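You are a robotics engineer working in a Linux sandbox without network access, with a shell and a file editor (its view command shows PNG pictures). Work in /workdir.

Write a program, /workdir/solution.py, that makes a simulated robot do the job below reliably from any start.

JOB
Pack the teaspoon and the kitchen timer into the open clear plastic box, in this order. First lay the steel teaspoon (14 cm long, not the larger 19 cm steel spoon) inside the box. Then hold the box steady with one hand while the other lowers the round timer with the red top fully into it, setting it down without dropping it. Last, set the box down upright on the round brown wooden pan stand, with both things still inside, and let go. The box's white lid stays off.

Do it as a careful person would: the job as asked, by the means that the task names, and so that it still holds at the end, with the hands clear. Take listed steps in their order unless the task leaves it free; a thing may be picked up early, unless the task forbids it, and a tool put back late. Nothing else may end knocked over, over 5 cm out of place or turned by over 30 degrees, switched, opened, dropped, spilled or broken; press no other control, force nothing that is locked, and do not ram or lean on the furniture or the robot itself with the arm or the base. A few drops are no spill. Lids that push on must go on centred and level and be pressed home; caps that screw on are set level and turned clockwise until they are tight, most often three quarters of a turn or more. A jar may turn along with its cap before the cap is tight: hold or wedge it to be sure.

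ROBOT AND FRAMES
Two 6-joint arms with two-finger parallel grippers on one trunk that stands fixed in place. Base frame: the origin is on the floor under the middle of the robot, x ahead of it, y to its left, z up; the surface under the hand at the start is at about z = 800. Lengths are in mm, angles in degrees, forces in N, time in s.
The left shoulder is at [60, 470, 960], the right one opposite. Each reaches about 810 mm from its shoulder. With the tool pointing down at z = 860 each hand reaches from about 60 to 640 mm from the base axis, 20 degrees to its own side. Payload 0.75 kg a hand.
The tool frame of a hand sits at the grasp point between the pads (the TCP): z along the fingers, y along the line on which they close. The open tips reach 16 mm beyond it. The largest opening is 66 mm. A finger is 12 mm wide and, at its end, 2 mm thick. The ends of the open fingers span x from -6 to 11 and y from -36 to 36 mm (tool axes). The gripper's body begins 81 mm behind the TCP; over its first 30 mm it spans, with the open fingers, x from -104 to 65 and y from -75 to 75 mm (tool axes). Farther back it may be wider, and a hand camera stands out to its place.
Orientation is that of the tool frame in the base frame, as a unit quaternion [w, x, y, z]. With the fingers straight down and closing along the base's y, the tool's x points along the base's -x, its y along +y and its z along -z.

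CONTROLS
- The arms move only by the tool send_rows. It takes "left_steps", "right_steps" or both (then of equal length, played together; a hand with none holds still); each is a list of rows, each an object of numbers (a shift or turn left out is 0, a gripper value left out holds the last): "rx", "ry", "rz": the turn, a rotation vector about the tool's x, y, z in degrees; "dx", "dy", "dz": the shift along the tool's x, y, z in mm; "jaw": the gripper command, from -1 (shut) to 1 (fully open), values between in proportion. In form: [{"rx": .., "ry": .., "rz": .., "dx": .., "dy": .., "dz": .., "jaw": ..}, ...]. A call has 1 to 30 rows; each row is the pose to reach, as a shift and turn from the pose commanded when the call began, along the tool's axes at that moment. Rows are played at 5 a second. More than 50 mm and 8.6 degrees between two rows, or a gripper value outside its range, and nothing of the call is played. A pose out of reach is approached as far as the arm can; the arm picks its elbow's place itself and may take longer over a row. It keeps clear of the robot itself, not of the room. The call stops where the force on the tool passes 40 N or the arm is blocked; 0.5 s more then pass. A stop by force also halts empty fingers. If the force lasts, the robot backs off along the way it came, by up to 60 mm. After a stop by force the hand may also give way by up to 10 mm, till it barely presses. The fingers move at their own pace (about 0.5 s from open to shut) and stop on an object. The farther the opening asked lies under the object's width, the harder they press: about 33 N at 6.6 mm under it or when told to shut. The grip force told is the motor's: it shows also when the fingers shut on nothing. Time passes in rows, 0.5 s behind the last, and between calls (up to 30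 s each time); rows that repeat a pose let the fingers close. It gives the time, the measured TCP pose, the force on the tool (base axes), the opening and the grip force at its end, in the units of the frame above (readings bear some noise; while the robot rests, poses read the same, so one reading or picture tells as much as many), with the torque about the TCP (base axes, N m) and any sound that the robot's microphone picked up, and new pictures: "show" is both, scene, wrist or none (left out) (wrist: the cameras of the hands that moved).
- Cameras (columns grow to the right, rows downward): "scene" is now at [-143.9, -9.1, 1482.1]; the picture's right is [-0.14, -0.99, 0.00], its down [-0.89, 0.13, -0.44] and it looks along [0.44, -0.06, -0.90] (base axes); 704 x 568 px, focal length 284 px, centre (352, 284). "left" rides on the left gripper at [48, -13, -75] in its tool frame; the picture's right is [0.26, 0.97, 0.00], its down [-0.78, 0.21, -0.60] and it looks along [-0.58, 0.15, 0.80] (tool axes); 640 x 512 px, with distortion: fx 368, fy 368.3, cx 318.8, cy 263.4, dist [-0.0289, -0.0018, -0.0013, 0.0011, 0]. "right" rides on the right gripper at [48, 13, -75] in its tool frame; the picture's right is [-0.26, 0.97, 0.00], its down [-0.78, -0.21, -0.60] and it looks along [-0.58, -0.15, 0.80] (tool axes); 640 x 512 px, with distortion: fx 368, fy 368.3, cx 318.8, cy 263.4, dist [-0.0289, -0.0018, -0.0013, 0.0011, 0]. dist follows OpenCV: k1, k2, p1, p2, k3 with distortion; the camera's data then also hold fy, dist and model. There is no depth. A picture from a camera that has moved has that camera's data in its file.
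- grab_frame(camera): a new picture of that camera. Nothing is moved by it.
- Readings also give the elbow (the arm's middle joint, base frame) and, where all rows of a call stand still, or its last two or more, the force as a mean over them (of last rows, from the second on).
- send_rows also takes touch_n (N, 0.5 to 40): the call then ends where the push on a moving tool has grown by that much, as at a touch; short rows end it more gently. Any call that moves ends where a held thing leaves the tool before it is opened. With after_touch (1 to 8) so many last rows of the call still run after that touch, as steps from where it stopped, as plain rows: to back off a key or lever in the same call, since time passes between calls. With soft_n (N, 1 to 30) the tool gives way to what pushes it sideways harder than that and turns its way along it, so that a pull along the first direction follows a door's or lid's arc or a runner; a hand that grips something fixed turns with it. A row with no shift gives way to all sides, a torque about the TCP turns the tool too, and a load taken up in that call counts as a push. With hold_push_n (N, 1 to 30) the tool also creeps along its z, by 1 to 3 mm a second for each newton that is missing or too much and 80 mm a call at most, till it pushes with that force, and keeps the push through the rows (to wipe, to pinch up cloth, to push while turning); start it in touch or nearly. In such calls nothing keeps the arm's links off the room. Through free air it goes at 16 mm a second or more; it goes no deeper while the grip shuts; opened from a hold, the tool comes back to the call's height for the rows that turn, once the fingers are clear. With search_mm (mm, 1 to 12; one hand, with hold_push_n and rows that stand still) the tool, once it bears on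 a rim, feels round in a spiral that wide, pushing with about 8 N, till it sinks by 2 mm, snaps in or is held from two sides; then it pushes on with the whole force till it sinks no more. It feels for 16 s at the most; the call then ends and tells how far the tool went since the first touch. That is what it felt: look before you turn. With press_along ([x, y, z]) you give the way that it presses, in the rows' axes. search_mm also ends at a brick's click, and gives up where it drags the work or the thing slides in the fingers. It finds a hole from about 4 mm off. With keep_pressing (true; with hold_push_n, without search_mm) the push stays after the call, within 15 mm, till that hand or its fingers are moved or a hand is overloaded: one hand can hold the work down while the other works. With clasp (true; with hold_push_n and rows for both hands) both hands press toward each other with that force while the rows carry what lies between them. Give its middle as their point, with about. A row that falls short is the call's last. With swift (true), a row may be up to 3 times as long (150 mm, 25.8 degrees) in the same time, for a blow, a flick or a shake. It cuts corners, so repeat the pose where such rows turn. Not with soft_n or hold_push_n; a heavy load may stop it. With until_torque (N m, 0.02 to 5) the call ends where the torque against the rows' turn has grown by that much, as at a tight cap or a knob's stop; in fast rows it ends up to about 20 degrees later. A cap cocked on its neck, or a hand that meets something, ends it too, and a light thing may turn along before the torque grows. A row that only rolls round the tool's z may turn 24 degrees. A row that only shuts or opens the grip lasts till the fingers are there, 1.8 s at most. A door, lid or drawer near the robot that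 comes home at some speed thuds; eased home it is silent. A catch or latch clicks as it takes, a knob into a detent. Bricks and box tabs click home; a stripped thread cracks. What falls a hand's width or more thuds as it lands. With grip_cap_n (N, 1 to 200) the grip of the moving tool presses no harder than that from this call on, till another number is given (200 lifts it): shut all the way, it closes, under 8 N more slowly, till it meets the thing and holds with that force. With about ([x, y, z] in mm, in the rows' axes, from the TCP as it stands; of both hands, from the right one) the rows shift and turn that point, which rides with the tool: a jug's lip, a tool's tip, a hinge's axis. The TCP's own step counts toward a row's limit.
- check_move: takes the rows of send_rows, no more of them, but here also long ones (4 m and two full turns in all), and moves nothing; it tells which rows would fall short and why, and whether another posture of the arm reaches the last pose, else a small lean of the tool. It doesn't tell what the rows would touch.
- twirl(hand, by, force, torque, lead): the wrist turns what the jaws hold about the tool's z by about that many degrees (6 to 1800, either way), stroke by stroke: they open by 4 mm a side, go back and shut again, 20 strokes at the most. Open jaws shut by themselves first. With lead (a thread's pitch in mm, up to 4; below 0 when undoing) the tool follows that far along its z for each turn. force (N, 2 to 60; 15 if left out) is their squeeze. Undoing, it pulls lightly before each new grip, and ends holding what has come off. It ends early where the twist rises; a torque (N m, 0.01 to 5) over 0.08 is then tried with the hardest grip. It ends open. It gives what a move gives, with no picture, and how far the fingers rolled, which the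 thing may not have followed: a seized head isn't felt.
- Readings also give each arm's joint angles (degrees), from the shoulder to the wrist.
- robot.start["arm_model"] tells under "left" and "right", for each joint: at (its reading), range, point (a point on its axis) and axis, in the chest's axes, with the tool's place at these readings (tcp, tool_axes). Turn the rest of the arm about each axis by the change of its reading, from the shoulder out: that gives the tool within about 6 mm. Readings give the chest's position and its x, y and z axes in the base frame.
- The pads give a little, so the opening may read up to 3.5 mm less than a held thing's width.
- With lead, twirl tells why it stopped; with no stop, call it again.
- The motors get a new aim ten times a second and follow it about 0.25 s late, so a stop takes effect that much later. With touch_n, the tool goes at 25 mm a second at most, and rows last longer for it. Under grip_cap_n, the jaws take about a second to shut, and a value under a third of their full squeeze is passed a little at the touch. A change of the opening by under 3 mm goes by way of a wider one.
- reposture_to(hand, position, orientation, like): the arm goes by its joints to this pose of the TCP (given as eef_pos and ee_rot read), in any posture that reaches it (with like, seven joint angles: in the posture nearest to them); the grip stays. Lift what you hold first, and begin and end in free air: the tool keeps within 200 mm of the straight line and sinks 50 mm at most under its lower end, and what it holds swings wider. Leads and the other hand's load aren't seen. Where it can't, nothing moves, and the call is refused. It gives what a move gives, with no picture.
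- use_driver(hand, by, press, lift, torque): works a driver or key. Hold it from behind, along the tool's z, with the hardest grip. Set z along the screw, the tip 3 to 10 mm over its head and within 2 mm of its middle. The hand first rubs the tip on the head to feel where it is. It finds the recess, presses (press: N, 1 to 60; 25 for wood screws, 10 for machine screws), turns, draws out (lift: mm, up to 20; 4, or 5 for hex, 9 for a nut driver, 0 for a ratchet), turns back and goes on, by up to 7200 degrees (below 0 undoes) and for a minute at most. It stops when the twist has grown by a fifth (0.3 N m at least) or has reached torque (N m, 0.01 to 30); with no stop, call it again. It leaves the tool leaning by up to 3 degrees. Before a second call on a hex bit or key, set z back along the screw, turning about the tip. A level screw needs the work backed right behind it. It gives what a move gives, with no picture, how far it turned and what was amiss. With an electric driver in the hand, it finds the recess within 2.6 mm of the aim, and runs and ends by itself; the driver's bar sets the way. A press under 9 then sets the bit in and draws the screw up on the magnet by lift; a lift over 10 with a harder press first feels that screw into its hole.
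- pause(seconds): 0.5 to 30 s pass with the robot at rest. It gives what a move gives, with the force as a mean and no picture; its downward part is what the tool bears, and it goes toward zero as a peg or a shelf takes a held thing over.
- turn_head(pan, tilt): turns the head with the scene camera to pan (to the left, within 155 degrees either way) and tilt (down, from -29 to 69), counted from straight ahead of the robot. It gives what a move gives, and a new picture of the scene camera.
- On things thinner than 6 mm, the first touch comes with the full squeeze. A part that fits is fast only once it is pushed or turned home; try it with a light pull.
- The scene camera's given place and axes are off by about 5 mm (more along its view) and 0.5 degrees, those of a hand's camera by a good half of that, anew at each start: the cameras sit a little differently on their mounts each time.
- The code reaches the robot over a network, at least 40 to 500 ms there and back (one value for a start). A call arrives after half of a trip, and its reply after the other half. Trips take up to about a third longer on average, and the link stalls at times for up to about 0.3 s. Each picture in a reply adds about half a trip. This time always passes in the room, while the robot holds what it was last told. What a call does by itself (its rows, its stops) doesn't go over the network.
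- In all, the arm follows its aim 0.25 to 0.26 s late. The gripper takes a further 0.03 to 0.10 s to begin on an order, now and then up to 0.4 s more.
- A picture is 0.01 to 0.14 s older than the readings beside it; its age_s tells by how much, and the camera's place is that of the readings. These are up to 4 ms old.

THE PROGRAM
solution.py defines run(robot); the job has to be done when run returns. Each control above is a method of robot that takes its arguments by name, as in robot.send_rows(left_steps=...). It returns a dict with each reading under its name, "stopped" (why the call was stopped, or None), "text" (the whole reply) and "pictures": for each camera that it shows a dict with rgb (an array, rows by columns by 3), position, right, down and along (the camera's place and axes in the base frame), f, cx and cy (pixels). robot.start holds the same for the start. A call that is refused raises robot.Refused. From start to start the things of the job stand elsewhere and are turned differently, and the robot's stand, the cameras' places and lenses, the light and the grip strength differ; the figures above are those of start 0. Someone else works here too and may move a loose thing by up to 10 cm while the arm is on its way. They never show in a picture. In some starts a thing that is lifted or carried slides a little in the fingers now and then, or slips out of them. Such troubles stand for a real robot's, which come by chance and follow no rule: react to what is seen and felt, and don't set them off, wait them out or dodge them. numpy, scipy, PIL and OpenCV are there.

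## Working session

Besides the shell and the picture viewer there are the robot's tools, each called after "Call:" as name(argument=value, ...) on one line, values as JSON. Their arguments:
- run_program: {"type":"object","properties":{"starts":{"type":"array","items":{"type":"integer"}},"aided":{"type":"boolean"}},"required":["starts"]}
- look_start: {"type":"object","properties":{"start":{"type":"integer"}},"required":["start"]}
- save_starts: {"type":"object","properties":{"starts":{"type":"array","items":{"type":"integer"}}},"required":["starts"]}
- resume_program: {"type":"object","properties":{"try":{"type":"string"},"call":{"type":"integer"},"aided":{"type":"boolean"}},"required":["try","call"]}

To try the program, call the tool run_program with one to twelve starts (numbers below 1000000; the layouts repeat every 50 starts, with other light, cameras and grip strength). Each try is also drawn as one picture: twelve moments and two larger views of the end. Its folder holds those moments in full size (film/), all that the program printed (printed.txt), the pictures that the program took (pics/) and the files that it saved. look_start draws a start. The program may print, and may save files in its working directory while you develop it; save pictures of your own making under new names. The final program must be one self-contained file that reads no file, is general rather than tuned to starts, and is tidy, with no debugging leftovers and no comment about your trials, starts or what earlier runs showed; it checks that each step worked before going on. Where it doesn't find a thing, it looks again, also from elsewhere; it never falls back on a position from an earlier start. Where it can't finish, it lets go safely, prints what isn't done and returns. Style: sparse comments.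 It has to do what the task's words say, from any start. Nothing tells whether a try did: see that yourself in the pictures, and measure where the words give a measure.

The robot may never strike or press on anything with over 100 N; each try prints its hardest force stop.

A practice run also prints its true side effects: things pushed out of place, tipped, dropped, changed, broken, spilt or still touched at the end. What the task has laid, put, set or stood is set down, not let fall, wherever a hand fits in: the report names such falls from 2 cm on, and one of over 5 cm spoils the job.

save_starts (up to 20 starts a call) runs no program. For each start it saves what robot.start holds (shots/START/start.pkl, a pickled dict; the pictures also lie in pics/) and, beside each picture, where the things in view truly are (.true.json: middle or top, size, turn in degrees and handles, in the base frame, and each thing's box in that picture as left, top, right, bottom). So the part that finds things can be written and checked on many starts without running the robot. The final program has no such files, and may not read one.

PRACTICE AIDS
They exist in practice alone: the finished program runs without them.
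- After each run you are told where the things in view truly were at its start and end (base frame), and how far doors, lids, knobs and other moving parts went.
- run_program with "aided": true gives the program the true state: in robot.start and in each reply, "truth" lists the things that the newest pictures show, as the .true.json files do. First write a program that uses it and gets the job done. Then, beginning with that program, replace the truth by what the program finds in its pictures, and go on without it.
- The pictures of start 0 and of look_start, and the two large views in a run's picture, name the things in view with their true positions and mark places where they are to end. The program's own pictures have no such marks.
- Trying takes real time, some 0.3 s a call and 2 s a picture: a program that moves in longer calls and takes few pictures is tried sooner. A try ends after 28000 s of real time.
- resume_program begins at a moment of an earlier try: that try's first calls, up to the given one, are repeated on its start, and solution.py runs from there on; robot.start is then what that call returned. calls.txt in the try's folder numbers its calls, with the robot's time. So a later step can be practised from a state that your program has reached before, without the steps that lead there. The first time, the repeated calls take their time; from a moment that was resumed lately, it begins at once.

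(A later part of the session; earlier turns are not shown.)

```bash
cd /workdir; cat src/c_job.py
```

```text
# ---------------------------------------------------------------- grips and places
# The box's own x points to the end where the spoon's bowl lies. For the timer that end is turned to the left.

def wall_grip(side, along, yaw, lean, depth):
    """The hand's pose in the box's frame as it pinches one of the sloping long walls."""
    return shift(along, 37.8 * side, BOX_HEIGHT - depth) @ turn(x=-10 * side) @ tips_at((0, 0), 0, yaw, lean)


def timer_grip(yaw):
    """On the timer's body, under the dial."""
    return tips_at((0, 0), 26, yaw, -22)


def spoon_grip(lean, skew=0.0):
    """On the raised neck, with the bowl in the camera's view."""
    return tips_at((5, 0), 2 + abs(lean) / 14, 180 + skew, lean)


def spoon_grips(arm, spoon, lean):
    """That grip, then askew or tipped toward the shoulder for where the reach calls for it."""
    across = np.cross((0, 0, 1), unit(apply(inv(spoon), arm.shoulder) * (1, 1, 0)))
    return [turn(*(tip * across)) @ spoon_grip(lean, skew) for tip in (0, 8, 16) for skew in (0, 12, -12)]


def gap_to_box(box, points):
    """The least distance, seen from above, from the box's rim to any of the points."""
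    beyond = abs(apply(inv(box), points)[:, :2]) - (BOX_HALF - 25)
    return (norm(np.maximum(beyond, 0), axis=1) + np.minimum(beyond.max(1), 0)).min() - 25


def raised_to(goal, z):
    return shift(z=z - apply(goal, TIPS)[2]) @ goal


def unrolled(spoon):
    """The spoon's pose without its roll about the neck."""
    along = spoon[:3, 0]
    return (standing(*apply(spoon, (0, 0, 7))[:2], yaw_of(spoon), apply(spoon, (0, 0, 7))[2])
            @ turn(y=-np.degrees(np.arcsin(along[2]))) @ shift(z=-7))


SPOON_RESTS = standing(0, 2, -10, BOX_FLOOR), standing(0, -2, 10, BOX_FLOOR)
TIMER_REST = standing(-24, 0, -76, 12)  # on the spoon's handle, with room for a finger behind it
STEADYING_GRIP = wall_grip(-1, 22, 0, 32, 19)  # leans away from the hand that brings the timer
CARRYING_GRIPS = [wall_grip(side, 0, yaw, lean, 25)
                  for lean in (0, -15, 15, -30, 30) for side in (1, -1) for yaw in (0, 180)]
WIDTHS = {SPOON: (0.9, 12), TIMER: (54, 64), BOX: (1.5, 8)}
CLOSINGS = {SPOON: (20, 13, 7, 0), TIMER: (0,), BOX: (19, 15, 11, 7.5, 4, 0)}  # stepwise, so that nothing is jolted
RELEASES = {SPOON: (13,), TIMER: (60, OPEN), BOX: (3, 6.5, 10, 24)}
LIFTS = {SPOON: 75, TIMER: 72, BOX: 25}
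WORK_PLACES = {SPOON: (330, 160), BOX: (320, -10), TIMER: (340, -260)}
FINDERS = {BOX: find_box, TIMER: find_timer, SPOON: find_spoon, STAND: find_stand}
LOOKOUTS = ((300, 130), -10), ((400, 200), -75), ((290, 330), 0)  # places and yaws for the left hand


# ---------------------------------------------------------------- the job

class Job:
    def __init__(self, robot):
        self.robot = robot
        self.left, self.right = self.arms = Arm(robot, "left"), Arm(robot, "right")
        self.places = {}  # as the head's camera sees them
        self.packed = set()
        self.mistaken = {shape: [] for shape in FINDERS}  # places where a close look did not show it
        self.edge = None

    def get_ready(self):
        for arm in self.arms:
            for yaw in (-15, 15, -40):
                arm.move(tips_at((400, 240 * arm.outward), COUNTER + 270, yaw * arm.outward, -50), OPEN)
                if arm.find_own_fingers():
                    break
            self.park(arm)
        self.robot.turn_head(pan=0, tilt=55)

    def park(self, *arms):
        for arm in arms:
            goal = tips_at((310, 350 * arm.outward), TRAVEL_HEIGHT if arm.load else COUNTER + 190, 0)
            if norm(twist_to(arm.pose, goal)) > 25:
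                arm.travel(goal, None if arm.load else OPEN)

    def holder(self, shape):
        return next((arm for arm in self.arms if arm.load is shape), None)

    # looking

    def head_view(self):
        view = View(self.robot.grab_frame(camera="scene")["pictures"]["scene"])
        for arm in self.arms:
            arm.hide_from_head(view)
        return view

    def survey(self):
        """Find the things with the hands out of the way."""
        self.park(self.right, self.left)
        view = self.head_view()
        self.edge = self.edge or find_counter_edge(view)
        for shape in FINDERS:
            if shape is SPOON and (SPOON in self.packed or self.holder(SPOON)):
                continue
            if not (self.look_for(shape, view) or shape is SPOON and self.look_into_box() or self.look_around(shape)):
                self.mistaken[shape].clear()
                raise Setback(f"the {shape.name} is not to be seen")

    def look_for(self, shape, view):
        if shape is STAND and STAND in self.places:
            view.hide(apply(self.places[BOX], BOX_SOLID), 4)
            if stand_is_at(view, self.places[STAND]):
                return True
        for pose in FINDERS[shape](view):
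            if xy(pose)[0] > self.edge and all(norm(xy(pose) - place) > 30 for place in self.mistaken[shape]):
                self.note(shape, pose)
                return True
        return False

    def look_around(self, shape):
        """Search with the free hands' cameras, and with the head's while each hand is elsewhere."""
        for arm in self.arms:
            for (x, y), yaw in () if arm.load else LOOKOUTS:
                arm.travel(arm.within_reach(tips_at((x, y * arm.outward), COUNTER + 220, yaw * arm.outward, 8)))
                arm.look()
                view = arm.view(zoom=0.35)
                view.pose = inv(arm.from_head) @ view.pose
                if self.look_for(shape, self.head_view()) or self.look_for(shape, view):
                    self.park(arm)
                    return True
            self.park(arm)
        return False

    def look_into_box(self):
        """True if the spoon lies in the box."""
        arm = self.left if xy(self.places[BOX])[1] > 0 else self.right
        box = self.sight(arm, BOX, tips_at((0, 0), 0, -90 * arm.outward - 90), 130)
        rest = spoon_in(arm.view(), box)
        self.park(arm)
        if rest is not None:
            self.packed.add(SPOON)
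            self.places[BOX] = self.places[BOX] @ turn(z=180 * (rest[0, 0] < 0))
        return rest is not None

    def note(self, shape, pose):
        yaw = yaw_of(pose) if shape in (BOX, SPOON) else 0.0
        if shape is BOX:
            bowl_end = yaw_of(self.places[BOX]) if SPOON in self.packed else 85
            yaw = bowl_end + wrap(yaw - bowl_end, 180)
        self.places[shape] = standing(*xy(pose), yaw)

    def sight(self, arm, shape, grip, height, span=100):
        """Find a thing with a hand's camera, from near the place where the hand is to work on it."""
        guess = arm.from_head @ self.places[shape]
        arm.travel(arm.viewpoint(shape, guess, raised_to(guess @ grip, COUNTER + height), span))
        view = arm.look()
        if self.left.load is shape:
            self.left.hide_fingers(view, guess @ inv(self.left.held))
        self.mistaken[shape].append(xy(self.places[shape]))
        pose = arm.spot(view, shape, guess)
        self.mistaken[shape].clear()
        arm.from_head = shift(*(xy(pose) - xy(self.places[shape])))
        return pose

    # handling

    def close_on(self, arm, shape, pose):
        arm.set_opening(*CLOSINGS[shape])
        arm.load, arm.held = shape, inv(arm.pose) @ pose
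        self.feel_load(arm)

    def feel_load(self, arm):
        shape = arm.load
        if not WIDTHS[shape][0] < arm.width < WIDTHS[shape][1]:
            arm.load = None
            raise Setback(f"the {shape.name} is not properly in the fingers")

    def examine_load(self, arm):
        """Measure in the newest picture how the spoon or the timer lies in the fingers."""
        self.feel_load(arm)
        view, guess = arm.view(with_load=True), arm.pose @ arm.held
        result = locate(view, arm.load, guess, 6, 0, doubt(guess, (4, 1.5, 4, 4, 5, 3), arm.pose @ shift(4, 0, 6)))
        if result.match > 0.75:
            arm.held = inv(arm.pose) @ result.pose

    def release(self, arm):
        openings, arm.load = RELEASES.get(arm.load, (arm.width + 14,)), None
        arm.set_opening(*openings)
        arm.move(raised_to(arm.pose, COUNTER + 95), pace=14)

    def set_down(self, arm, goal, pace):
        """Lower the load till it rests, and let go."""
        short = arm.lower(goal, pace)
        if 3 < short < 14 and arm.load is BOX:
            arm.lower(goal, pace)
        self.feel_load(arm)
        if short >= 14:
            raise Setback(f"the {arm.load.name} does not go all the way down")
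        self.release(arm)

    def carry(self, arm, place):
        """Move the load to a place on the counter."""
        goal = arm.from_head @ place @ inv(arm.held)
        above = shift(z=LIFTS[arm.load]) @ goal
        if arm.tips[2] < apply(above, TIPS)[2]:
            arm.move(raised_to(arm.pose, apply(above, TIPS)[2]), pace=9)
        arm.move(shift(z=-3) @ above, pace=20)
        self.places[arm.load] = place
        self.set_down(arm, goal, 7)

    def put_down(self, arm):
        """Set the load down on a free spot of the counter, handy for what comes next."""
        shape = arm.load
        others = np.vstack([apply(pose, other.solid[::4] * share)[:, :2]
                            for other, pose in self.places.items() if other is not shape for share in (0.5, 1)])

        def cost(place):
            points = apply(place, shape.solid[::2])[:, :2]
            room = min(cdist(points, others).min(), 145 - abs(points[:, 0] - self.edge - 135).max())
            return norm(xy(place) - WORK_PLACES[shape]) + 30 * max(0, 40 - room)

        places = [standing(*spot, yaw_of(arm.pose @ arm.held) + turned) for turned in (0, 45, -45)
                  for spot in grid(self.edge + np.arange(60, 220, 20), range(-360, 361, 20))]
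        grip = arm.choose(arm.from_head, [place @ inv(arm.held) for place in sorted(places, key=cost)])
        self.carry(arm, grip @ arm.held)

    def free_hands(self, keep=None):
        """Set down what the hands still hold and withdraw them, the one at the box last."""
        for arm in sorted(self.arms, key=lambda arm: arm.load is BOX):
            arm.read(self.robot.pause(seconds=0.5))
            if arm.load:
                with suppress(Setback):
                    self.feel_load(arm)
            if arm.load and (arm.pose @ arm.held)[2, 3] > COUNTER + 6:
                if arm.load is not keep:
                    self.put_down(arm)
            elif arm.tips[2] < COUNTER + 75:
                self.release(arm)

    def obstacles(self):
        return {shape: apply(pose, shape.solid) for shape, pose in self.places.items()
                if shape is not BOX and shape not in self.packed}

    # the spoon

    def spoon_pickups(self):
        """The arms that can take the spoon, each with the lean of its hand."""
        spoon = self.places[SPOON]
        ways = [(arm, lean) for lean in (0, -14, 14) for arm in self.arms]
        stretches = [arm.stretch(arm.from_head @ spoon @ spoon_grip(lean)) for arm, lean in ways]
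        return [way for way, stretch in zip(ways, stretches) if stretch <= max(REACH - 10, min(stretches))]

    def spoon_plan(self, box, margin):
        """A way to take the spoon that also reaches into the box, and the spoon's place in it."""
        for rest in SPOON_RESTS:
            for arm, lean in self.spoon_pickups():
                if arm.reaches(arm.from_head @ box @ rest @ spoon_grip(lean), margin):
                    return arm, lean, rest
        return None

    def take_spoon(self, arm, lean):
        guess = arm.from_head @ self.places[SPOON]
        spoon = unrolled(self.sight(arm, SPOON, arm.choose(guess, spoon_grips(arm, guess, lean)), 100))
        grip = arm.choose(spoon, spoon_grips(arm, spoon, lean))
        arm.move(shift(z=72) @ spoon @ grip, 32)
        arm.move(shift(z=20) @ spoon @ grip, pace=18)
        spoon = arm.spot(arm.look(), SPOON)
        goal = unrolled(spoon) @ grip
        goal = raised_to(goal, max(apply(goal, TIPS)[2], COUNTER))
        arm.trim(goal, 2)
        if arm.lower(goal) > 3:
            arm.lower(goal)
        arm.trim(goal, 2)
        self.close_on(arm, SPOON, spoon)
        arm.move_by(z=22, pace=10)
        arm.look()
        self.examine_load(arm)

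    def lay_spoon(self, arm, rest):
        def grip():
            return rest @ inv(unrolled(arm.pose @ arm.held)) @ arm.pose

        box = self.sight(arm, BOX, grip(), 130)
        self.examine_load(arm)
        arm.move(shift(z=78) @ box @ grip(), pace=25)
        goal = arm.spot(arm.look(), BOX) @ grip()
        arm.move(shift(z=61) @ goal, pace=10)
        arm.trim(goal)
        arm.move(shift(z=22) @ goal, pace=10)
        arm.trim(goal)
        self.set_down(arm, goal, 7)
        arm.set_opening(OPEN)
        box = self.sight(arm, BOX, inv(box) @ arm.pose, 130)
        if spoon_in(arm.view(), box) is None:
            raise Setback("the teaspoon is not in the box")
        self.packed.add(SPOON)

    def pack_spoon(self):
        arm, box = self.holder(SPOON), self.places[BOX]
        if arm:
            for rest in SPOON_RESTS:
                if arm.reaches(arm.from_head @ box @ rest @ inv(unrolled(arm.pose @ arm.held)) @ arm.pose, 15):
                    return self.lay_spoon(arm, rest)
            return self.put_down(arm)
        plan = self.spoon_plan(box, 20)
        if plan is None:
            return self.make_room()
        arm, lean, rest = plan
        self.take_spoon(arm, lean)
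        return self.lay_spoon(arm, rest)

    # the box

    def ready_for_timer(self, box, margin):
        timer = self.places[TIMER]
        return (abs(wrap(yaw_of(box) - 85)) < 28 - margin / 3
                and apply(inv(box), timer[:3, 3])[0] < -50 - margin
                and gap_to_box(box, apply(timer, TIMER_SOLID)) > margin - 10
                and self.left.reaches(self.left.from_head @ box @ STEADYING_GRIP, margin)
                and self.right.reaches(self.right.from_head @ box @ TIMER_REST @ timer_grip(0), margin))

    def box_moves(self):
        """Ways to bring the box where both hands can work on it: an arm, its grip and the new place."""
        box, obstacles = self.places[BOX], self.obstacles()
        goals = [standing(*place, yaw) for place in grid(self.edge + np.arange(70, 220, 15), range(-105, 106, 15))
                 for yaw in (85, 72, 98)]

        def cost(goal):
            crowding = sum(max(0, 60 - gap_to_box(goal, points)) for points in obstacles.values())
            return (norm(xy(goal) - (320, -10)) + 0.5 * norm(xy(goal) - xy(box))
                    + 2 * abs(yaw_of(goal) - 85) + 2 * crowding)

        for goal in sorted(goals, key=cost):
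            if any(gap_to_box(goal, points) < (32 if shape is SPOON else 15) for shape, points in obstacles.items()):
                continue
            way = [gap_to_box(nudged(box, share * twist_to(box, goal)), obstacles[TIMER]) for share in np.linspace(0, 1, 9)]
            if min(way) < min(15, way[0] - 1) or not self.ready_for_timer(goal, 38):
                continue
            if SPOON not in self.packed and not self.spoon_plan(goal, 36):
                continue
            for grip in CARRYING_GRIPS:
                if norm(apply(box @ grip, TIPS)[:2] - xy(self.places[TIMER])) < 65:
                    continue
                for arm in self.arms[::-1]:
                    ends = [arm.posture(arm.from_head @ pose @ grip, 35) for pose in (box, goal)]
                    if all(end is not None for end in ends) and abs(ends[1][5] - ends[0][5]) < 175:
                        yield arm, grip, goal

    def take_box(self, arm, grip):
        box = self.sight(arm, BOX, grip, 125)
        arm.move(raised_to(box @ grip, box[2, 3] + BOX_HEIGHT + 22))
        box = arm.spot(arm.look(), BOX)
        arm.set_opening(26)
        arm.move(box @ grip, pace=12)
        if arm.tips[2] > apply(box @ grip, TIPS)[2] + 2:
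            arm.move(box @ grip)
        arm.trim(box @ grip, 1.5)
        self.close_on(arm, BOX, box)

    def make_room(self):
        """Bring the box to where both hands reach it, or first clear away what hinders that."""
        move = next(self.box_moves(), None)
        if move:
            arm, grip, goal = move
            self.take_box(arm, grip)
            self.carry(arm, goal)
        elif SPOON not in self.packed and norm(xy(self.places[TIMER]) - WORK_PLACES[BOX]) > norm(xy(self.places[SPOON]) - WORK_PLACES[BOX]):
            arm, lean = self.spoon_pickups()[0]
            self.take_spoon(arm, lean)
            self.put_down(arm)
        else:
            self.take_timer()
            self.put_down(self.right)

    # the timer

    def take_timer(self):
        arm = self.right
        guess = arm.from_head @ self.places[TIMER]
        fingers = block((-20, 20), (-58, -33, 33, 58), (-25,))
        grips = [timer_grip(15 + turned) for turned in (0, 20, -20, 40, -40, 60, -60, 80)]
        grips.sort(key=lambda grip: -min(gap_to_box(self.places[BOX], apply(self.places[TIMER] @ grip, fingers)), 12))
        timer = self.sight(arm, TIMER, arm.choose(guess, grips), 115, 20)
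        grip = arm.choose(timer, grips)
        for rise, pace in ((50, 25), (29, 8)):
            goal = standing(*xy(timer)) @ grip
            arm.move(shift(z=rise) @ goal, pace=pace)
            timer = arm.spot(arm.look(), TIMER)
            arm.trim(standing(*xy(timer)) @ grip, 0.8)
        timer = standing(*xy(timer))
        if arm.lower(timer @ grip) > 8:
            raise Setback("the fingers did not get round the timer")
        self.close_on(arm, TIMER, timer @ grip @ inv(timer_grip(0)))
        arm.move_by(z=20, pace=10)

    def lower_timer(self):
        arm = self.right
        box = self.sight(arm, BOX, shift(-20, 55) @ TIMER_REST @ timer_grip(0), 125, 0)
        self.take_timer()
        goal = box @ TIMER_REST @ inv(arm.held)
        away = xy(arm.pose @ arm.held) - xy(box @ TIMER_REST)
        if norm(away) > 150:
            arm.move(shift(*(115 * unit(away)), 6) @ goal, pace=25)
        arm.move(raised_to(arm.pose, apply(goal, TIPS)[2] + 68), pace=16)
        arm.move(shift(z=64) @ goal, pace=20)
        arm.look()
        self.examine_load(arm)
        box = arm.spot(arm.view(), BOX)
        goal = box @ TIMER_REST @ inv(arm.held)
        arm.move(shift(z=53) @ goal, pace=8)
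        arm.trim(goal, 1.5)
        arm.move(shift(z=20) @ goal, pace=10)
        arm.trim(goal)
        self.set_down(arm, goal, 5)
        self.packed.add(TIMER)
        arm.move(shift(*(-70 * box[:2, 0]), 20) @ arm.pose)
        self.park(arm)

    # the stand

    def deliver(self):
        """Carry the box, held in the left hand, onto the stand."""
        arm = self.left
        box, pinch = arm.pose @ arm.held, apply(inv(arm.held), TIPS)
        arm.held = arm.held @ shift(*pinch) @ turn(x=4 * np.sign(pinch[1])) @ shift(*-pinch)  # it droops once lifted
        self.places[BOX] = inv(arm.from_head) @ box
        self.look_for(STAND, self.head_view())
        arm.move(standing(*xy(box), yaw_of(box), COUNTER + 42) @ inv(arm.held), pace=8)
        grips = [standing(0, 0, yaw_of(box) + turned, STAND_HEIGHT) @ inv(arm.held) for turned in (0, 25, -25, 50, -50)]
        for _ in range(3):
            stand = arm.from_head @ self.places[STAND]
            goal = stand @ arm.choose(stand, grips)
            arm.move(shift(z=24) @ goal, pace=20)
            self.feel_load(arm)
            view = self.head_view()
            result = locate(view, BOX, inv(arm.from_head) @ arm.pose @ arm.held, 24, 8, doubt(stand, (30, 30, 1, 3, 3, 5)))
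            if result.match > 0.55:
                arm.from_head = shift(*(xy(arm.pose @ arm.held) - xy(result.pose)))
            self.places[BOX] = inv(arm.from_head) @ arm.pose @ arm.held
            if not self.look_for(STAND, view):
                raise Setback("the pan stand is not where it was")
            if norm(xy(self.places[STAND]) - xy(self.places[BOX])) < 8:
                break
        self.set_down(arm, goal, 5)

    def check_result(self):
        self.park(self.left)
        view = self.head_view()
        guess = standing(*xy(self.places[STAND]), yaw_of(self.places[BOX]), COUNTER + STAND_HEIGHT)
        box = locate(view, BOX, guess, 24, 8)
        timer = locate(view, TIMER, box.pose @ shift(z=10), 44, 0, doubt(box.pose, PROPPED))
        if box.match < 0.5 or norm(xy(box.pose) - xy(guess)) > 20:
            raise Setback("the box is not on the middle of the stand")
        if timer.match < 0.5:
            raise Setback("the timer is not in the box")

    def advance(self):
        """Take the next step. True once all is done."""
        self.free_hands(keep=SPOON)
        self.survey()
        box = self.places[BOX]
        timer = apply(inv(box), self.places[TIMER][:3, 3])
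        if SPOON not in self.packed:
            self.pack_spoon()
            return False
        if (abs(timer[:2]) < BOX_HALF - 15).all():
            self.packed.add(TIMER)
            grips = [shift(25 if timer[0] < 0 else -25) @ grip for grip in CARRYING_GRIPS[:12]]
            self.take_box(self.left, self.left.choose(self.left.from_head @ box, grips + [STEADYING_GRIP]))
        else:
            self.packed.discard(TIMER)
            if not self.ready_for_timer(box, 22):
                self.make_room()
                return False
            self.take_box(self.left, STEADYING_GRIP)
            self.lower_timer()
        self.deliver()
        self.check_result()
        return True


def run(robot):
    job = Job(robot)
    with suppress(Setback):
        job.get_ready()
    for _ in range(16):
        try:
            if job.advance():
                print("The box stands on the pan stand with the teaspoon and the timer in it.")
                return
        except Setback as setback:
            print(f"Trying again: {setback}.")
    with suppress(Setback):
        job.free_hands()
        job.park(job.right, job.left)
    left_out = [f"the {shape.name} is not in the box" for shape in (SPOON, TIMER) if shape not in job.packed]
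    print("Not done:", ", ".join(left_out + ["the box is not properly on the pan stand."]))
```

```bash
cd /workdir; cat src/b_arm.py
```

```text
# ---------------------------------------------------------------- the arms

OFFSET_SPREAD = np.array([1.0, 0.8, 1.2, 2.2, 2.2, 2.6])  # of the joints' true angles about their readings
CAMERA_PLAY = (0.4, 0.4, 0.4, 0.2, 0.2, 0.2)
REACH = 596.0  # from the shoulder to the wrist, with the elbow still a little bent
OPEN = 66.0
TRAVEL_HEIGHT = COUNTER + 90


class Setback(Exception):
    """A step did not work."""


def tips_at(place, z, yaw, lean=0.0):
    """The hand's pose with its fingertips at a place. At yaw 0 the fingers close along y and the camera
    is on the robot's side; a positive lean tips the hand away from the camera's side."""
    return standing(*place, yaw, z) @ turn(y=180 + lean) @ shift(*-TIPS)


class Arm:
    """One arm. Its pose is the reading, corrected by what the hand's camera has seen."""

    def __init__(self, robot, side):
        self.robot, self.side = robot, side
        start = robot.start
        model = start["arm_model"][side]
        chest = shift(*start["chest position"])
        chest[:3, :3] = np.transpose(start["chest axes"])
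        self.used = norm(model["axis"], axis=1) > 0.5
        self.home = np.array(model["at"])[self.used]
        self.limits = np.array(model["range"])[self.used]
        self.pivots = apply(chest, model["point"])[self.used]
        self.axes = unit(np.array(model["axis"]) @ chest[:3, :3].T)[self.used]
        tool = shift(*model["tcp"])
        tool[:3, :3] = Rotation.from_matrix(np.transpose(model["tool_axes"])).as_matrix()
        self.home_pose = chest @ tool
        self.shoulder = self.pivots[1]
        self.wrist = apply(inv(self.home_pose), self.pivots[4])
        self.outward = np.sign(self.shoulder[1])
        self.offset = np.zeros(6)
        self.found = {shape: np.eye(4) for shape in (BOX, SPOON, TIMER)}
        self.cov = np.diag(np.r_[OFFSET_SPREAD, PROPPED * 3] ** 2)  # of the offsets and the poses found
        self.read(start)
        self.aim = self.angles + self.lag(self.angles)[0]
        self.seen_from = self.angles
        self.picture = start["pictures"][side]
        self.mount = self.given_mount = inv(self.pose) @ View(self.picture).pose
        self.from_head = np.eye(4)  # from places as the head's camera sees them to places as this hand finds them
        self.load, self.held = None, None  # the shape in the fingers and its pose in the hand

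    def read(self, reply):
        self.angles = np.array(reply[f"{self.side}_joint angles"])[self.used]
        self.width = reply[f"{self.side}_width"]
        self.elbow = np.array(reply[f"{self.side}_elbow"])

    @property
    def pose(self):
        return self.forward(self.angles + self.offset)[0]

    @property
    def tips(self):
        return apply(self.pose, TIPS)

    def forward(self, angles, point=(0, 0, 0)):
        """The tool's pose, and the Jacobian at a point of the tool."""
        turns = Rotation.from_rotvec(self.axes * (angles - self.home)[:, None], degrees=True).as_matrix()
        chain, axes, pivots = np.eye(4), [], []
        for axis, pivot, matrix in zip(self.axes, self.pivots, turns):
            axes.append(chain[:3, :3] @ axis)
            pivots.append(apply(chain, pivot))
            joint = shift(*(pivot - matrix @ pivot))
            joint[:3, :3] = matrix
            chain = chain @ joint
        pose = chain @ self.home_pose
        return pose, np.c_[np.radians(np.cross(axes, apply(pose, point) - pivots)), axes].T

    def inverse(self, goal, angles):
        for _ in range(30):
            pose, jacobian = self.forward(angles)
            error = twist_to(pose, goal)
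            if abs(error).max() < 0.02:
                return angles, True
            step = np.linalg.solve(jacobian.T @ jacobian + 1e-3 * np.eye(6), jacobian.T @ error)
            angles = angles + step / max(1, abs(step).max() / 20)
        return angles, False

    def stretch(self, goal):
        return norm(apply(goal, self.wrist) - self.shoulder)

    def within_reach(self, goal):
        """The pose, drawn toward the shoulder as far as need be."""
        wrist = apply(goal, self.wrist) - self.shoulder
        excess = norm(wrist[:2]) - np.sqrt((REACH - 4) ** 2 - wrist[2] ** 2)
        return shift(*(-max(excess, 0) * unit(wrist[:2]))) @ goal

    def posture(self, goal, margin=0.0):
        """Joint angles for a pose, elbow up and wrist unflipped; None if there are none."""
        if not 190 < self.stretch(goal) < REACH - margin:
            return None
        bearings = [apply(pose, self.wrist) - self.shoulder for pose in (self.home_pose, goal)]
        swing = np.degrees(np.angle(complex(*bearings[1][:2]) / complex(*bearings[0][:2])))
        seed = np.array([self.home[0] + swing * self.axes[0, 2], 25, 85, 0, 70, 0])
        pose, jacobian = self.forward(seed)
        seed[5] = yaw_of(inv(pose) @ goal) * (jacobian[3:, 5] @ pose[:3, 2])
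        angles, reached = self.inverse(goal, seed)
        readings = wrap(angles - self.offset)
        room = min((readings - self.limits[:, 0]).min(), (self.limits[:, 1] - readings).min())
        return readings + self.offset if reached and room > 2 + margin / 4 and angles[4] > 12 else None

    def reaches(self, goal, margin=0.0):
        return all(self.posture(shift(z=rise) @ goal, margin) is not None for rise in (0, 70))

    def choose(self, pose, grips):
        """The first grip on a thing that the arm reaches with room to spare, or else at all."""
        for margin in (20, 6):
            for grip in grips:
                if self.reaches(pose @ grip, margin):
                    return grip
        raise Setback(f"the {self.side} hand cannot reach there")

    def move(self, goal, opening=None, pace=35.0, pressing=False):
        """Go straight to a pose, by at most pace mm a row."""
        begin, end = self.angles + self.offset, self.posture(goal)
        if end is None:
            raise Setback(f"the {self.side} hand cannot reach there")
        start, way = self.tips, apply(goal, TIPS) - self.tips
        count = int(np.ceil(1.25 * max(norm(way) / pace, abs(end - begin).max() / 7, 0.1)))
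        path = []
        for share in np.arange(1, count + 1) / count:
            share -= np.sin(2 * np.pi * share) / (8 * np.pi)
            between = begin + share * (end - begin)
            pose = self.forward(between)[0]
            angles, reached = self.inverse(shift(*(start + share * way - apply(pose, TIPS))) @ pose, between)
            path.append((angles if reached and angles[2] > 15 else between) - self.offset)
        self.play(path + path[-1:], opening, pressing)

    def move_by(self, x=0.0, y=0.0, z=0.0, **options):
        self.move(shift(x, y, z) @ self.pose, **options)

    def travel(self, goal, opening=None, pace=40.0):
        """Rise clear of the things on the counter, then go to a pose."""
        if self.tips[2] < TRAVEL_HEIGHT - 12:
            self.move(self.within_reach(shift(z=TRAVEL_HEIGHT - self.tips[2]) @ self.pose), pace=20)
        self.move(goal, opening, pace)

    def trim(self, goal, tolerance=1.0):
        """Take out what is left of a sideways error with the waist and the wrist, which stick least."""
        for _ in range(3):
            error = np.r_[(apply(goal, TIPS) - self.tips)[:2], rotvec(goal @ inv(self.pose))[2]]
            if norm(error[:2]) < tolerance or norm(error[:2]) > 12:
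                return
            jacobian = self.forward(self.angles + self.offset, TIPS)[1][[0, 1, 5]] * (1, 0, 0, 0, 1, 1)
            step = np.linalg.solve(jacobian.T @ jacobian + 0.3 * np.eye(6), jacobian.T @ error)
            self.play([self.angles + 0.8 * step] * 2)

    def lower(self, goal, pace=7.0):
        """Ease down to a pose where the hand or its load may touch; gives how much too high it stays."""
        self.move(goal, pace=pace, pressing=True)
        return self.tips[2] - apply(goal, TIPS)[2]

    def set_opening(self, *openings):
        for opening in openings:
            self.send([self.aim] * (3 if opening == openings[-1] else 1), opening)

    def lag(self, angles):
        """How far each joint hangs under its aim, and how far friction keeps it behind."""
        load = (self.stretch(self.forward(angles)[0]) - 360) / 200
        return (np.array([0, -0.15 - 0.75 * load, 0.2, 0, -0.7, 0]),
                np.array([0.13, max(0.75 + 0.4 * load, 0.5), 0.45, 0.1, 0.15, 0.2]))

    def play(self, path, opening=None, pressing=False):
        """Follow a path of joint readings, leading each joint by its lag."""
        before = anchor = self.angles
        sag, friction = self.lag(before)
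        lead = (self.aim - before - sag) / friction
        aims = []
        for angles in path:
            moving = abs(angles - anchor) > 0.07
            lead = np.where(moving, np.sign(angles - anchor), lead.clip(-1, 1))
            anchor = np.where(moving, angles, anchor)
            sag, friction = self.lag(angles)
            aims.append(angles + sag + lead * friction)
        self.send(aims, opening)
        if not pressing:
            gone = self.angles - (path[-5] if len(path) > 4 else before)
            lead = np.where(gone * lead > 0.25, lead, ((self.aim - self.angles - sag) / friction).clip(-1, 1))
            self.aim = self.angles + sag + lead * friction

    def send(self, aims, opening):
        poses = [self.forward(self.aim)[0]]
        for aim in aims:
            step = twist_to(poses[-1], self.forward(aim)[0])
            parts = 1 + int(max(norm(step[:3]) / 47, norm(step[3:]) / 8))
            poses += [self.forward(angles)[0] for angles in np.linspace(self.aim, aim, parts + 1)[1:]]
            self.aim = aim
        jaw = {} if opening is None else {"jaw": float(np.clip(2 * opening / OPEN - 1, -1, 1))}
        for first in range(0, len(poses) - 1, 21):
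            steps = [twist_to(np.eye(4), inv(poses[first]) @ pose) for pose in poses[first + 1:first + 22]]
            rows = [dict(zip(("dx", "dy", "dz", "rx", "ry", "rz"), step.tolist()), **jaw) for step in steps]
            try:
                reply = self.robot.send_rows(**{f"{self.side}_steps": rows})
            except self.robot.Refused as refusal:
                reply = dict(self.robot.pause(seconds=0.5), stopped=f"refused ({refusal})")
            self.read(reply)
            if reply["stopped"] or "out of reach" in reply["text"]:
                self.aim = self.angles + self.lag(self.angles)[0]
                raise Setback(f"the {self.side} hand stopped: {reply['stopped'] or 'out of reach'}")

    def look(self):
        self.picture = self.robot.grab_frame(camera=self.side)["pictures"][self.side]
        self.cov[:6, :6] += norm(self.angles - self.seen_from) / 3000 * np.diag(OFFSET_SPREAD ** 2)
        self.seen_from = self.angles
        return self.view()

    def view(self, with_load=False, zoom=1.0):
        """The newest picture of the hand's camera, with the fingers and their load masked."""
        view = View(self.picture, zoom)
        view.pose = self.pose @ self.mount
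        self.hide_fingers(view, self.pose)
        if self.load and not with_load:
            view.hide(apply(self.pose @ self.held, self.load.solid))
        return view

    def hide_fingers(self, view, pose, margin=7):
        for part in FINGER_PARTS:
            for side in (1, -1):
                view.hide(apply(pose, (part + (0, self.width / 2, 0)) * (1, side, 1)), margin)

    def hide_from_head(self, view):
        pose = inv(self.from_head) @ self.pose
        self.hide_fingers(view, pose, 4)
        for part in HAND_PARTS:
            view.hide(apply(pose, part), 5)
        joint = block(*[(-28, 28)] * 3)
        view.hide(np.vstack([joint + apply(pose, self.wrist), joint + self.elbow]), 5)

    def find_own_fingers(self):
        """Learn where the camera sits from the outline of the open fingers. True if they were clear to see."""
        view = self.look()
        image = view.layer("light", 1.0)
        points, tangents = [], []
        for side in (1, -1):
            for (start, end), count in zip(FINGER_EDGES, (14, 4, 14)):
                points.append((np.linspace(start, end, count + 2)[1:-1] + (0, self.width / 2, 0)) * (1, side, 1))
                tangents.append(np.tile(unit(start - end) * (side, 1, side), (count, 1)))
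        points, tangents = np.vstack(points), np.vstack(tangents)
        normals = view.trace(points, tangents, self.given_mount)[1]
        shifts = np.mgrid[-10:11, -9:10, -15:16:1.5].reshape(3, -1).T
        pixels = view.project(points - shifts[:, None], self.given_mount)
        merit = contrast(nearest(image, pixels - 4 * normals), nearest(image, pixels + 4 * normals))
        mount = shift(*shifts[np.tanh(merit / 0.5).sum(1).argmax()]) @ self.given_mount
        for window in (8, 5, 3, 2, 2):
            pixels, normals = view.trace(points, tangents, mount)
            error, found = find_edges(image, pixels, normals, window)
            slope = np.stack([((view.project(points - 0.1 * axis, mount) - pixels) * normals).sum(1) * 10
                              for axis in np.eye(3)], 1)
            weight = found / np.hypot(1, 2 * error / window)
            mount = shift(*np.linalg.lstsq(slope * weight[:, None], error * weight, rcond=None)[0]) @ mount
        clear = (found & (abs(error) < 1.5)).mean() > 0.7
        if clear:
            self.mount = mount
        return clear

    def viewpoint(self, shape, pose, near, span=100):
        """The hand's pose, level with near, from which most of a thing shows."""
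        view = self.view()
        room = cv2.distanceTransform(view.clear, cv2.DIST_L2, 3)

        def merit(goal):
            view.pose = goal @ self.mount
            points, tangents = outline_at(shape, pose, view.pose, 48)
            shown = (nearest(room, view.project(points)) / (20 * view.scale(pose))).clip(0, 1)
            return firmness(tangents, shown) - norm(xy(goal) - xy(near)) / 800

        steps = np.arange(-span, span + 1, 20)
        goals = [self.within_reach(shift(*step) @ near) for step in grid(steps, steps)]
        for goal in sorted(goals, key=merit, reverse=True):
            if self.posture(goal) is not None:
                return goal
        raise Setback(f"the {self.side} hand cannot get a view of the {shape.name}")

    def spot(self, view, shape, guess=None):
        """The pose of a thing near the guess or, without one, where it was last found.
        Its known size and height also show how far the hand is off its readings."""
        first = 6 + 6 * list(self.found).index(shape)
        slot, trials = slice(first, first + 6), []
        link = np.zeros((12, len(self.cov)))
        link[:6, slot] = np.eye(6)
        link[6:, :6] = self.forward(self.angles + self.offset, self.mount[:3, 3])[1]
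        for lie, spread, handicap in LIES[shape][:1] if guess is None else LIES[shape]:
            cov = self.cov.copy()
            if guess is None:
                cov[slot, slot] += np.diag([0.5, 0.5, 0, 0, 0, 0.2])
            else:
                cov[slot] = cov[:, slot] = 0
                cov[slot, slot] = doubt(guess @ lie, spread)[:6, :6]
            prior = link @ cov @ link.T + np.diag(np.square((0,) * 6 + CAMERA_PLAY))
            if guess is None:
                result = fit(view, shape, self.found[shape], prior, 6.0)
            else:
                result = locate(view, shape, guess @ lie, 40, 0 if shape is TIMER else 12, prior)
            gain = cov @ link.T @ inv(prior)
            changes = (gain @ result.twists).reshape(-1, 6)
            fixed = guess is None or result.firm > max(0.4 * result.seen, 0.1)
            merit = result.match - 0.006 * result.twists[6:] @ inv(prior[6:, 6:]) @ result.twists[6:]
            if fixed and merit > 0.52:
                trials.append((merit - handicap, result, changes, cov + gain @ (result.cov - prior) @ gain.T))
                if merit > 0.85:
                    break
        if not trials:
            raise Setback(f"the {shape.name} is not where it was")
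        _, result, changes, self.cov = max(trials, key=lambda trial: trial[0])
        self.offset = self.offset + changes[0]
        self.found = {other: nudged(pose, change) for (other, pose), change in zip(self.found.items(), changes[1:])}
        self.found[shape] = result.pose
        pose = self.pose @ self.mount @ inv(nudged(view.pose, result.twists[6:])) @ result.pose
        view.pose = self.pose @ self.mount
        return pose
```

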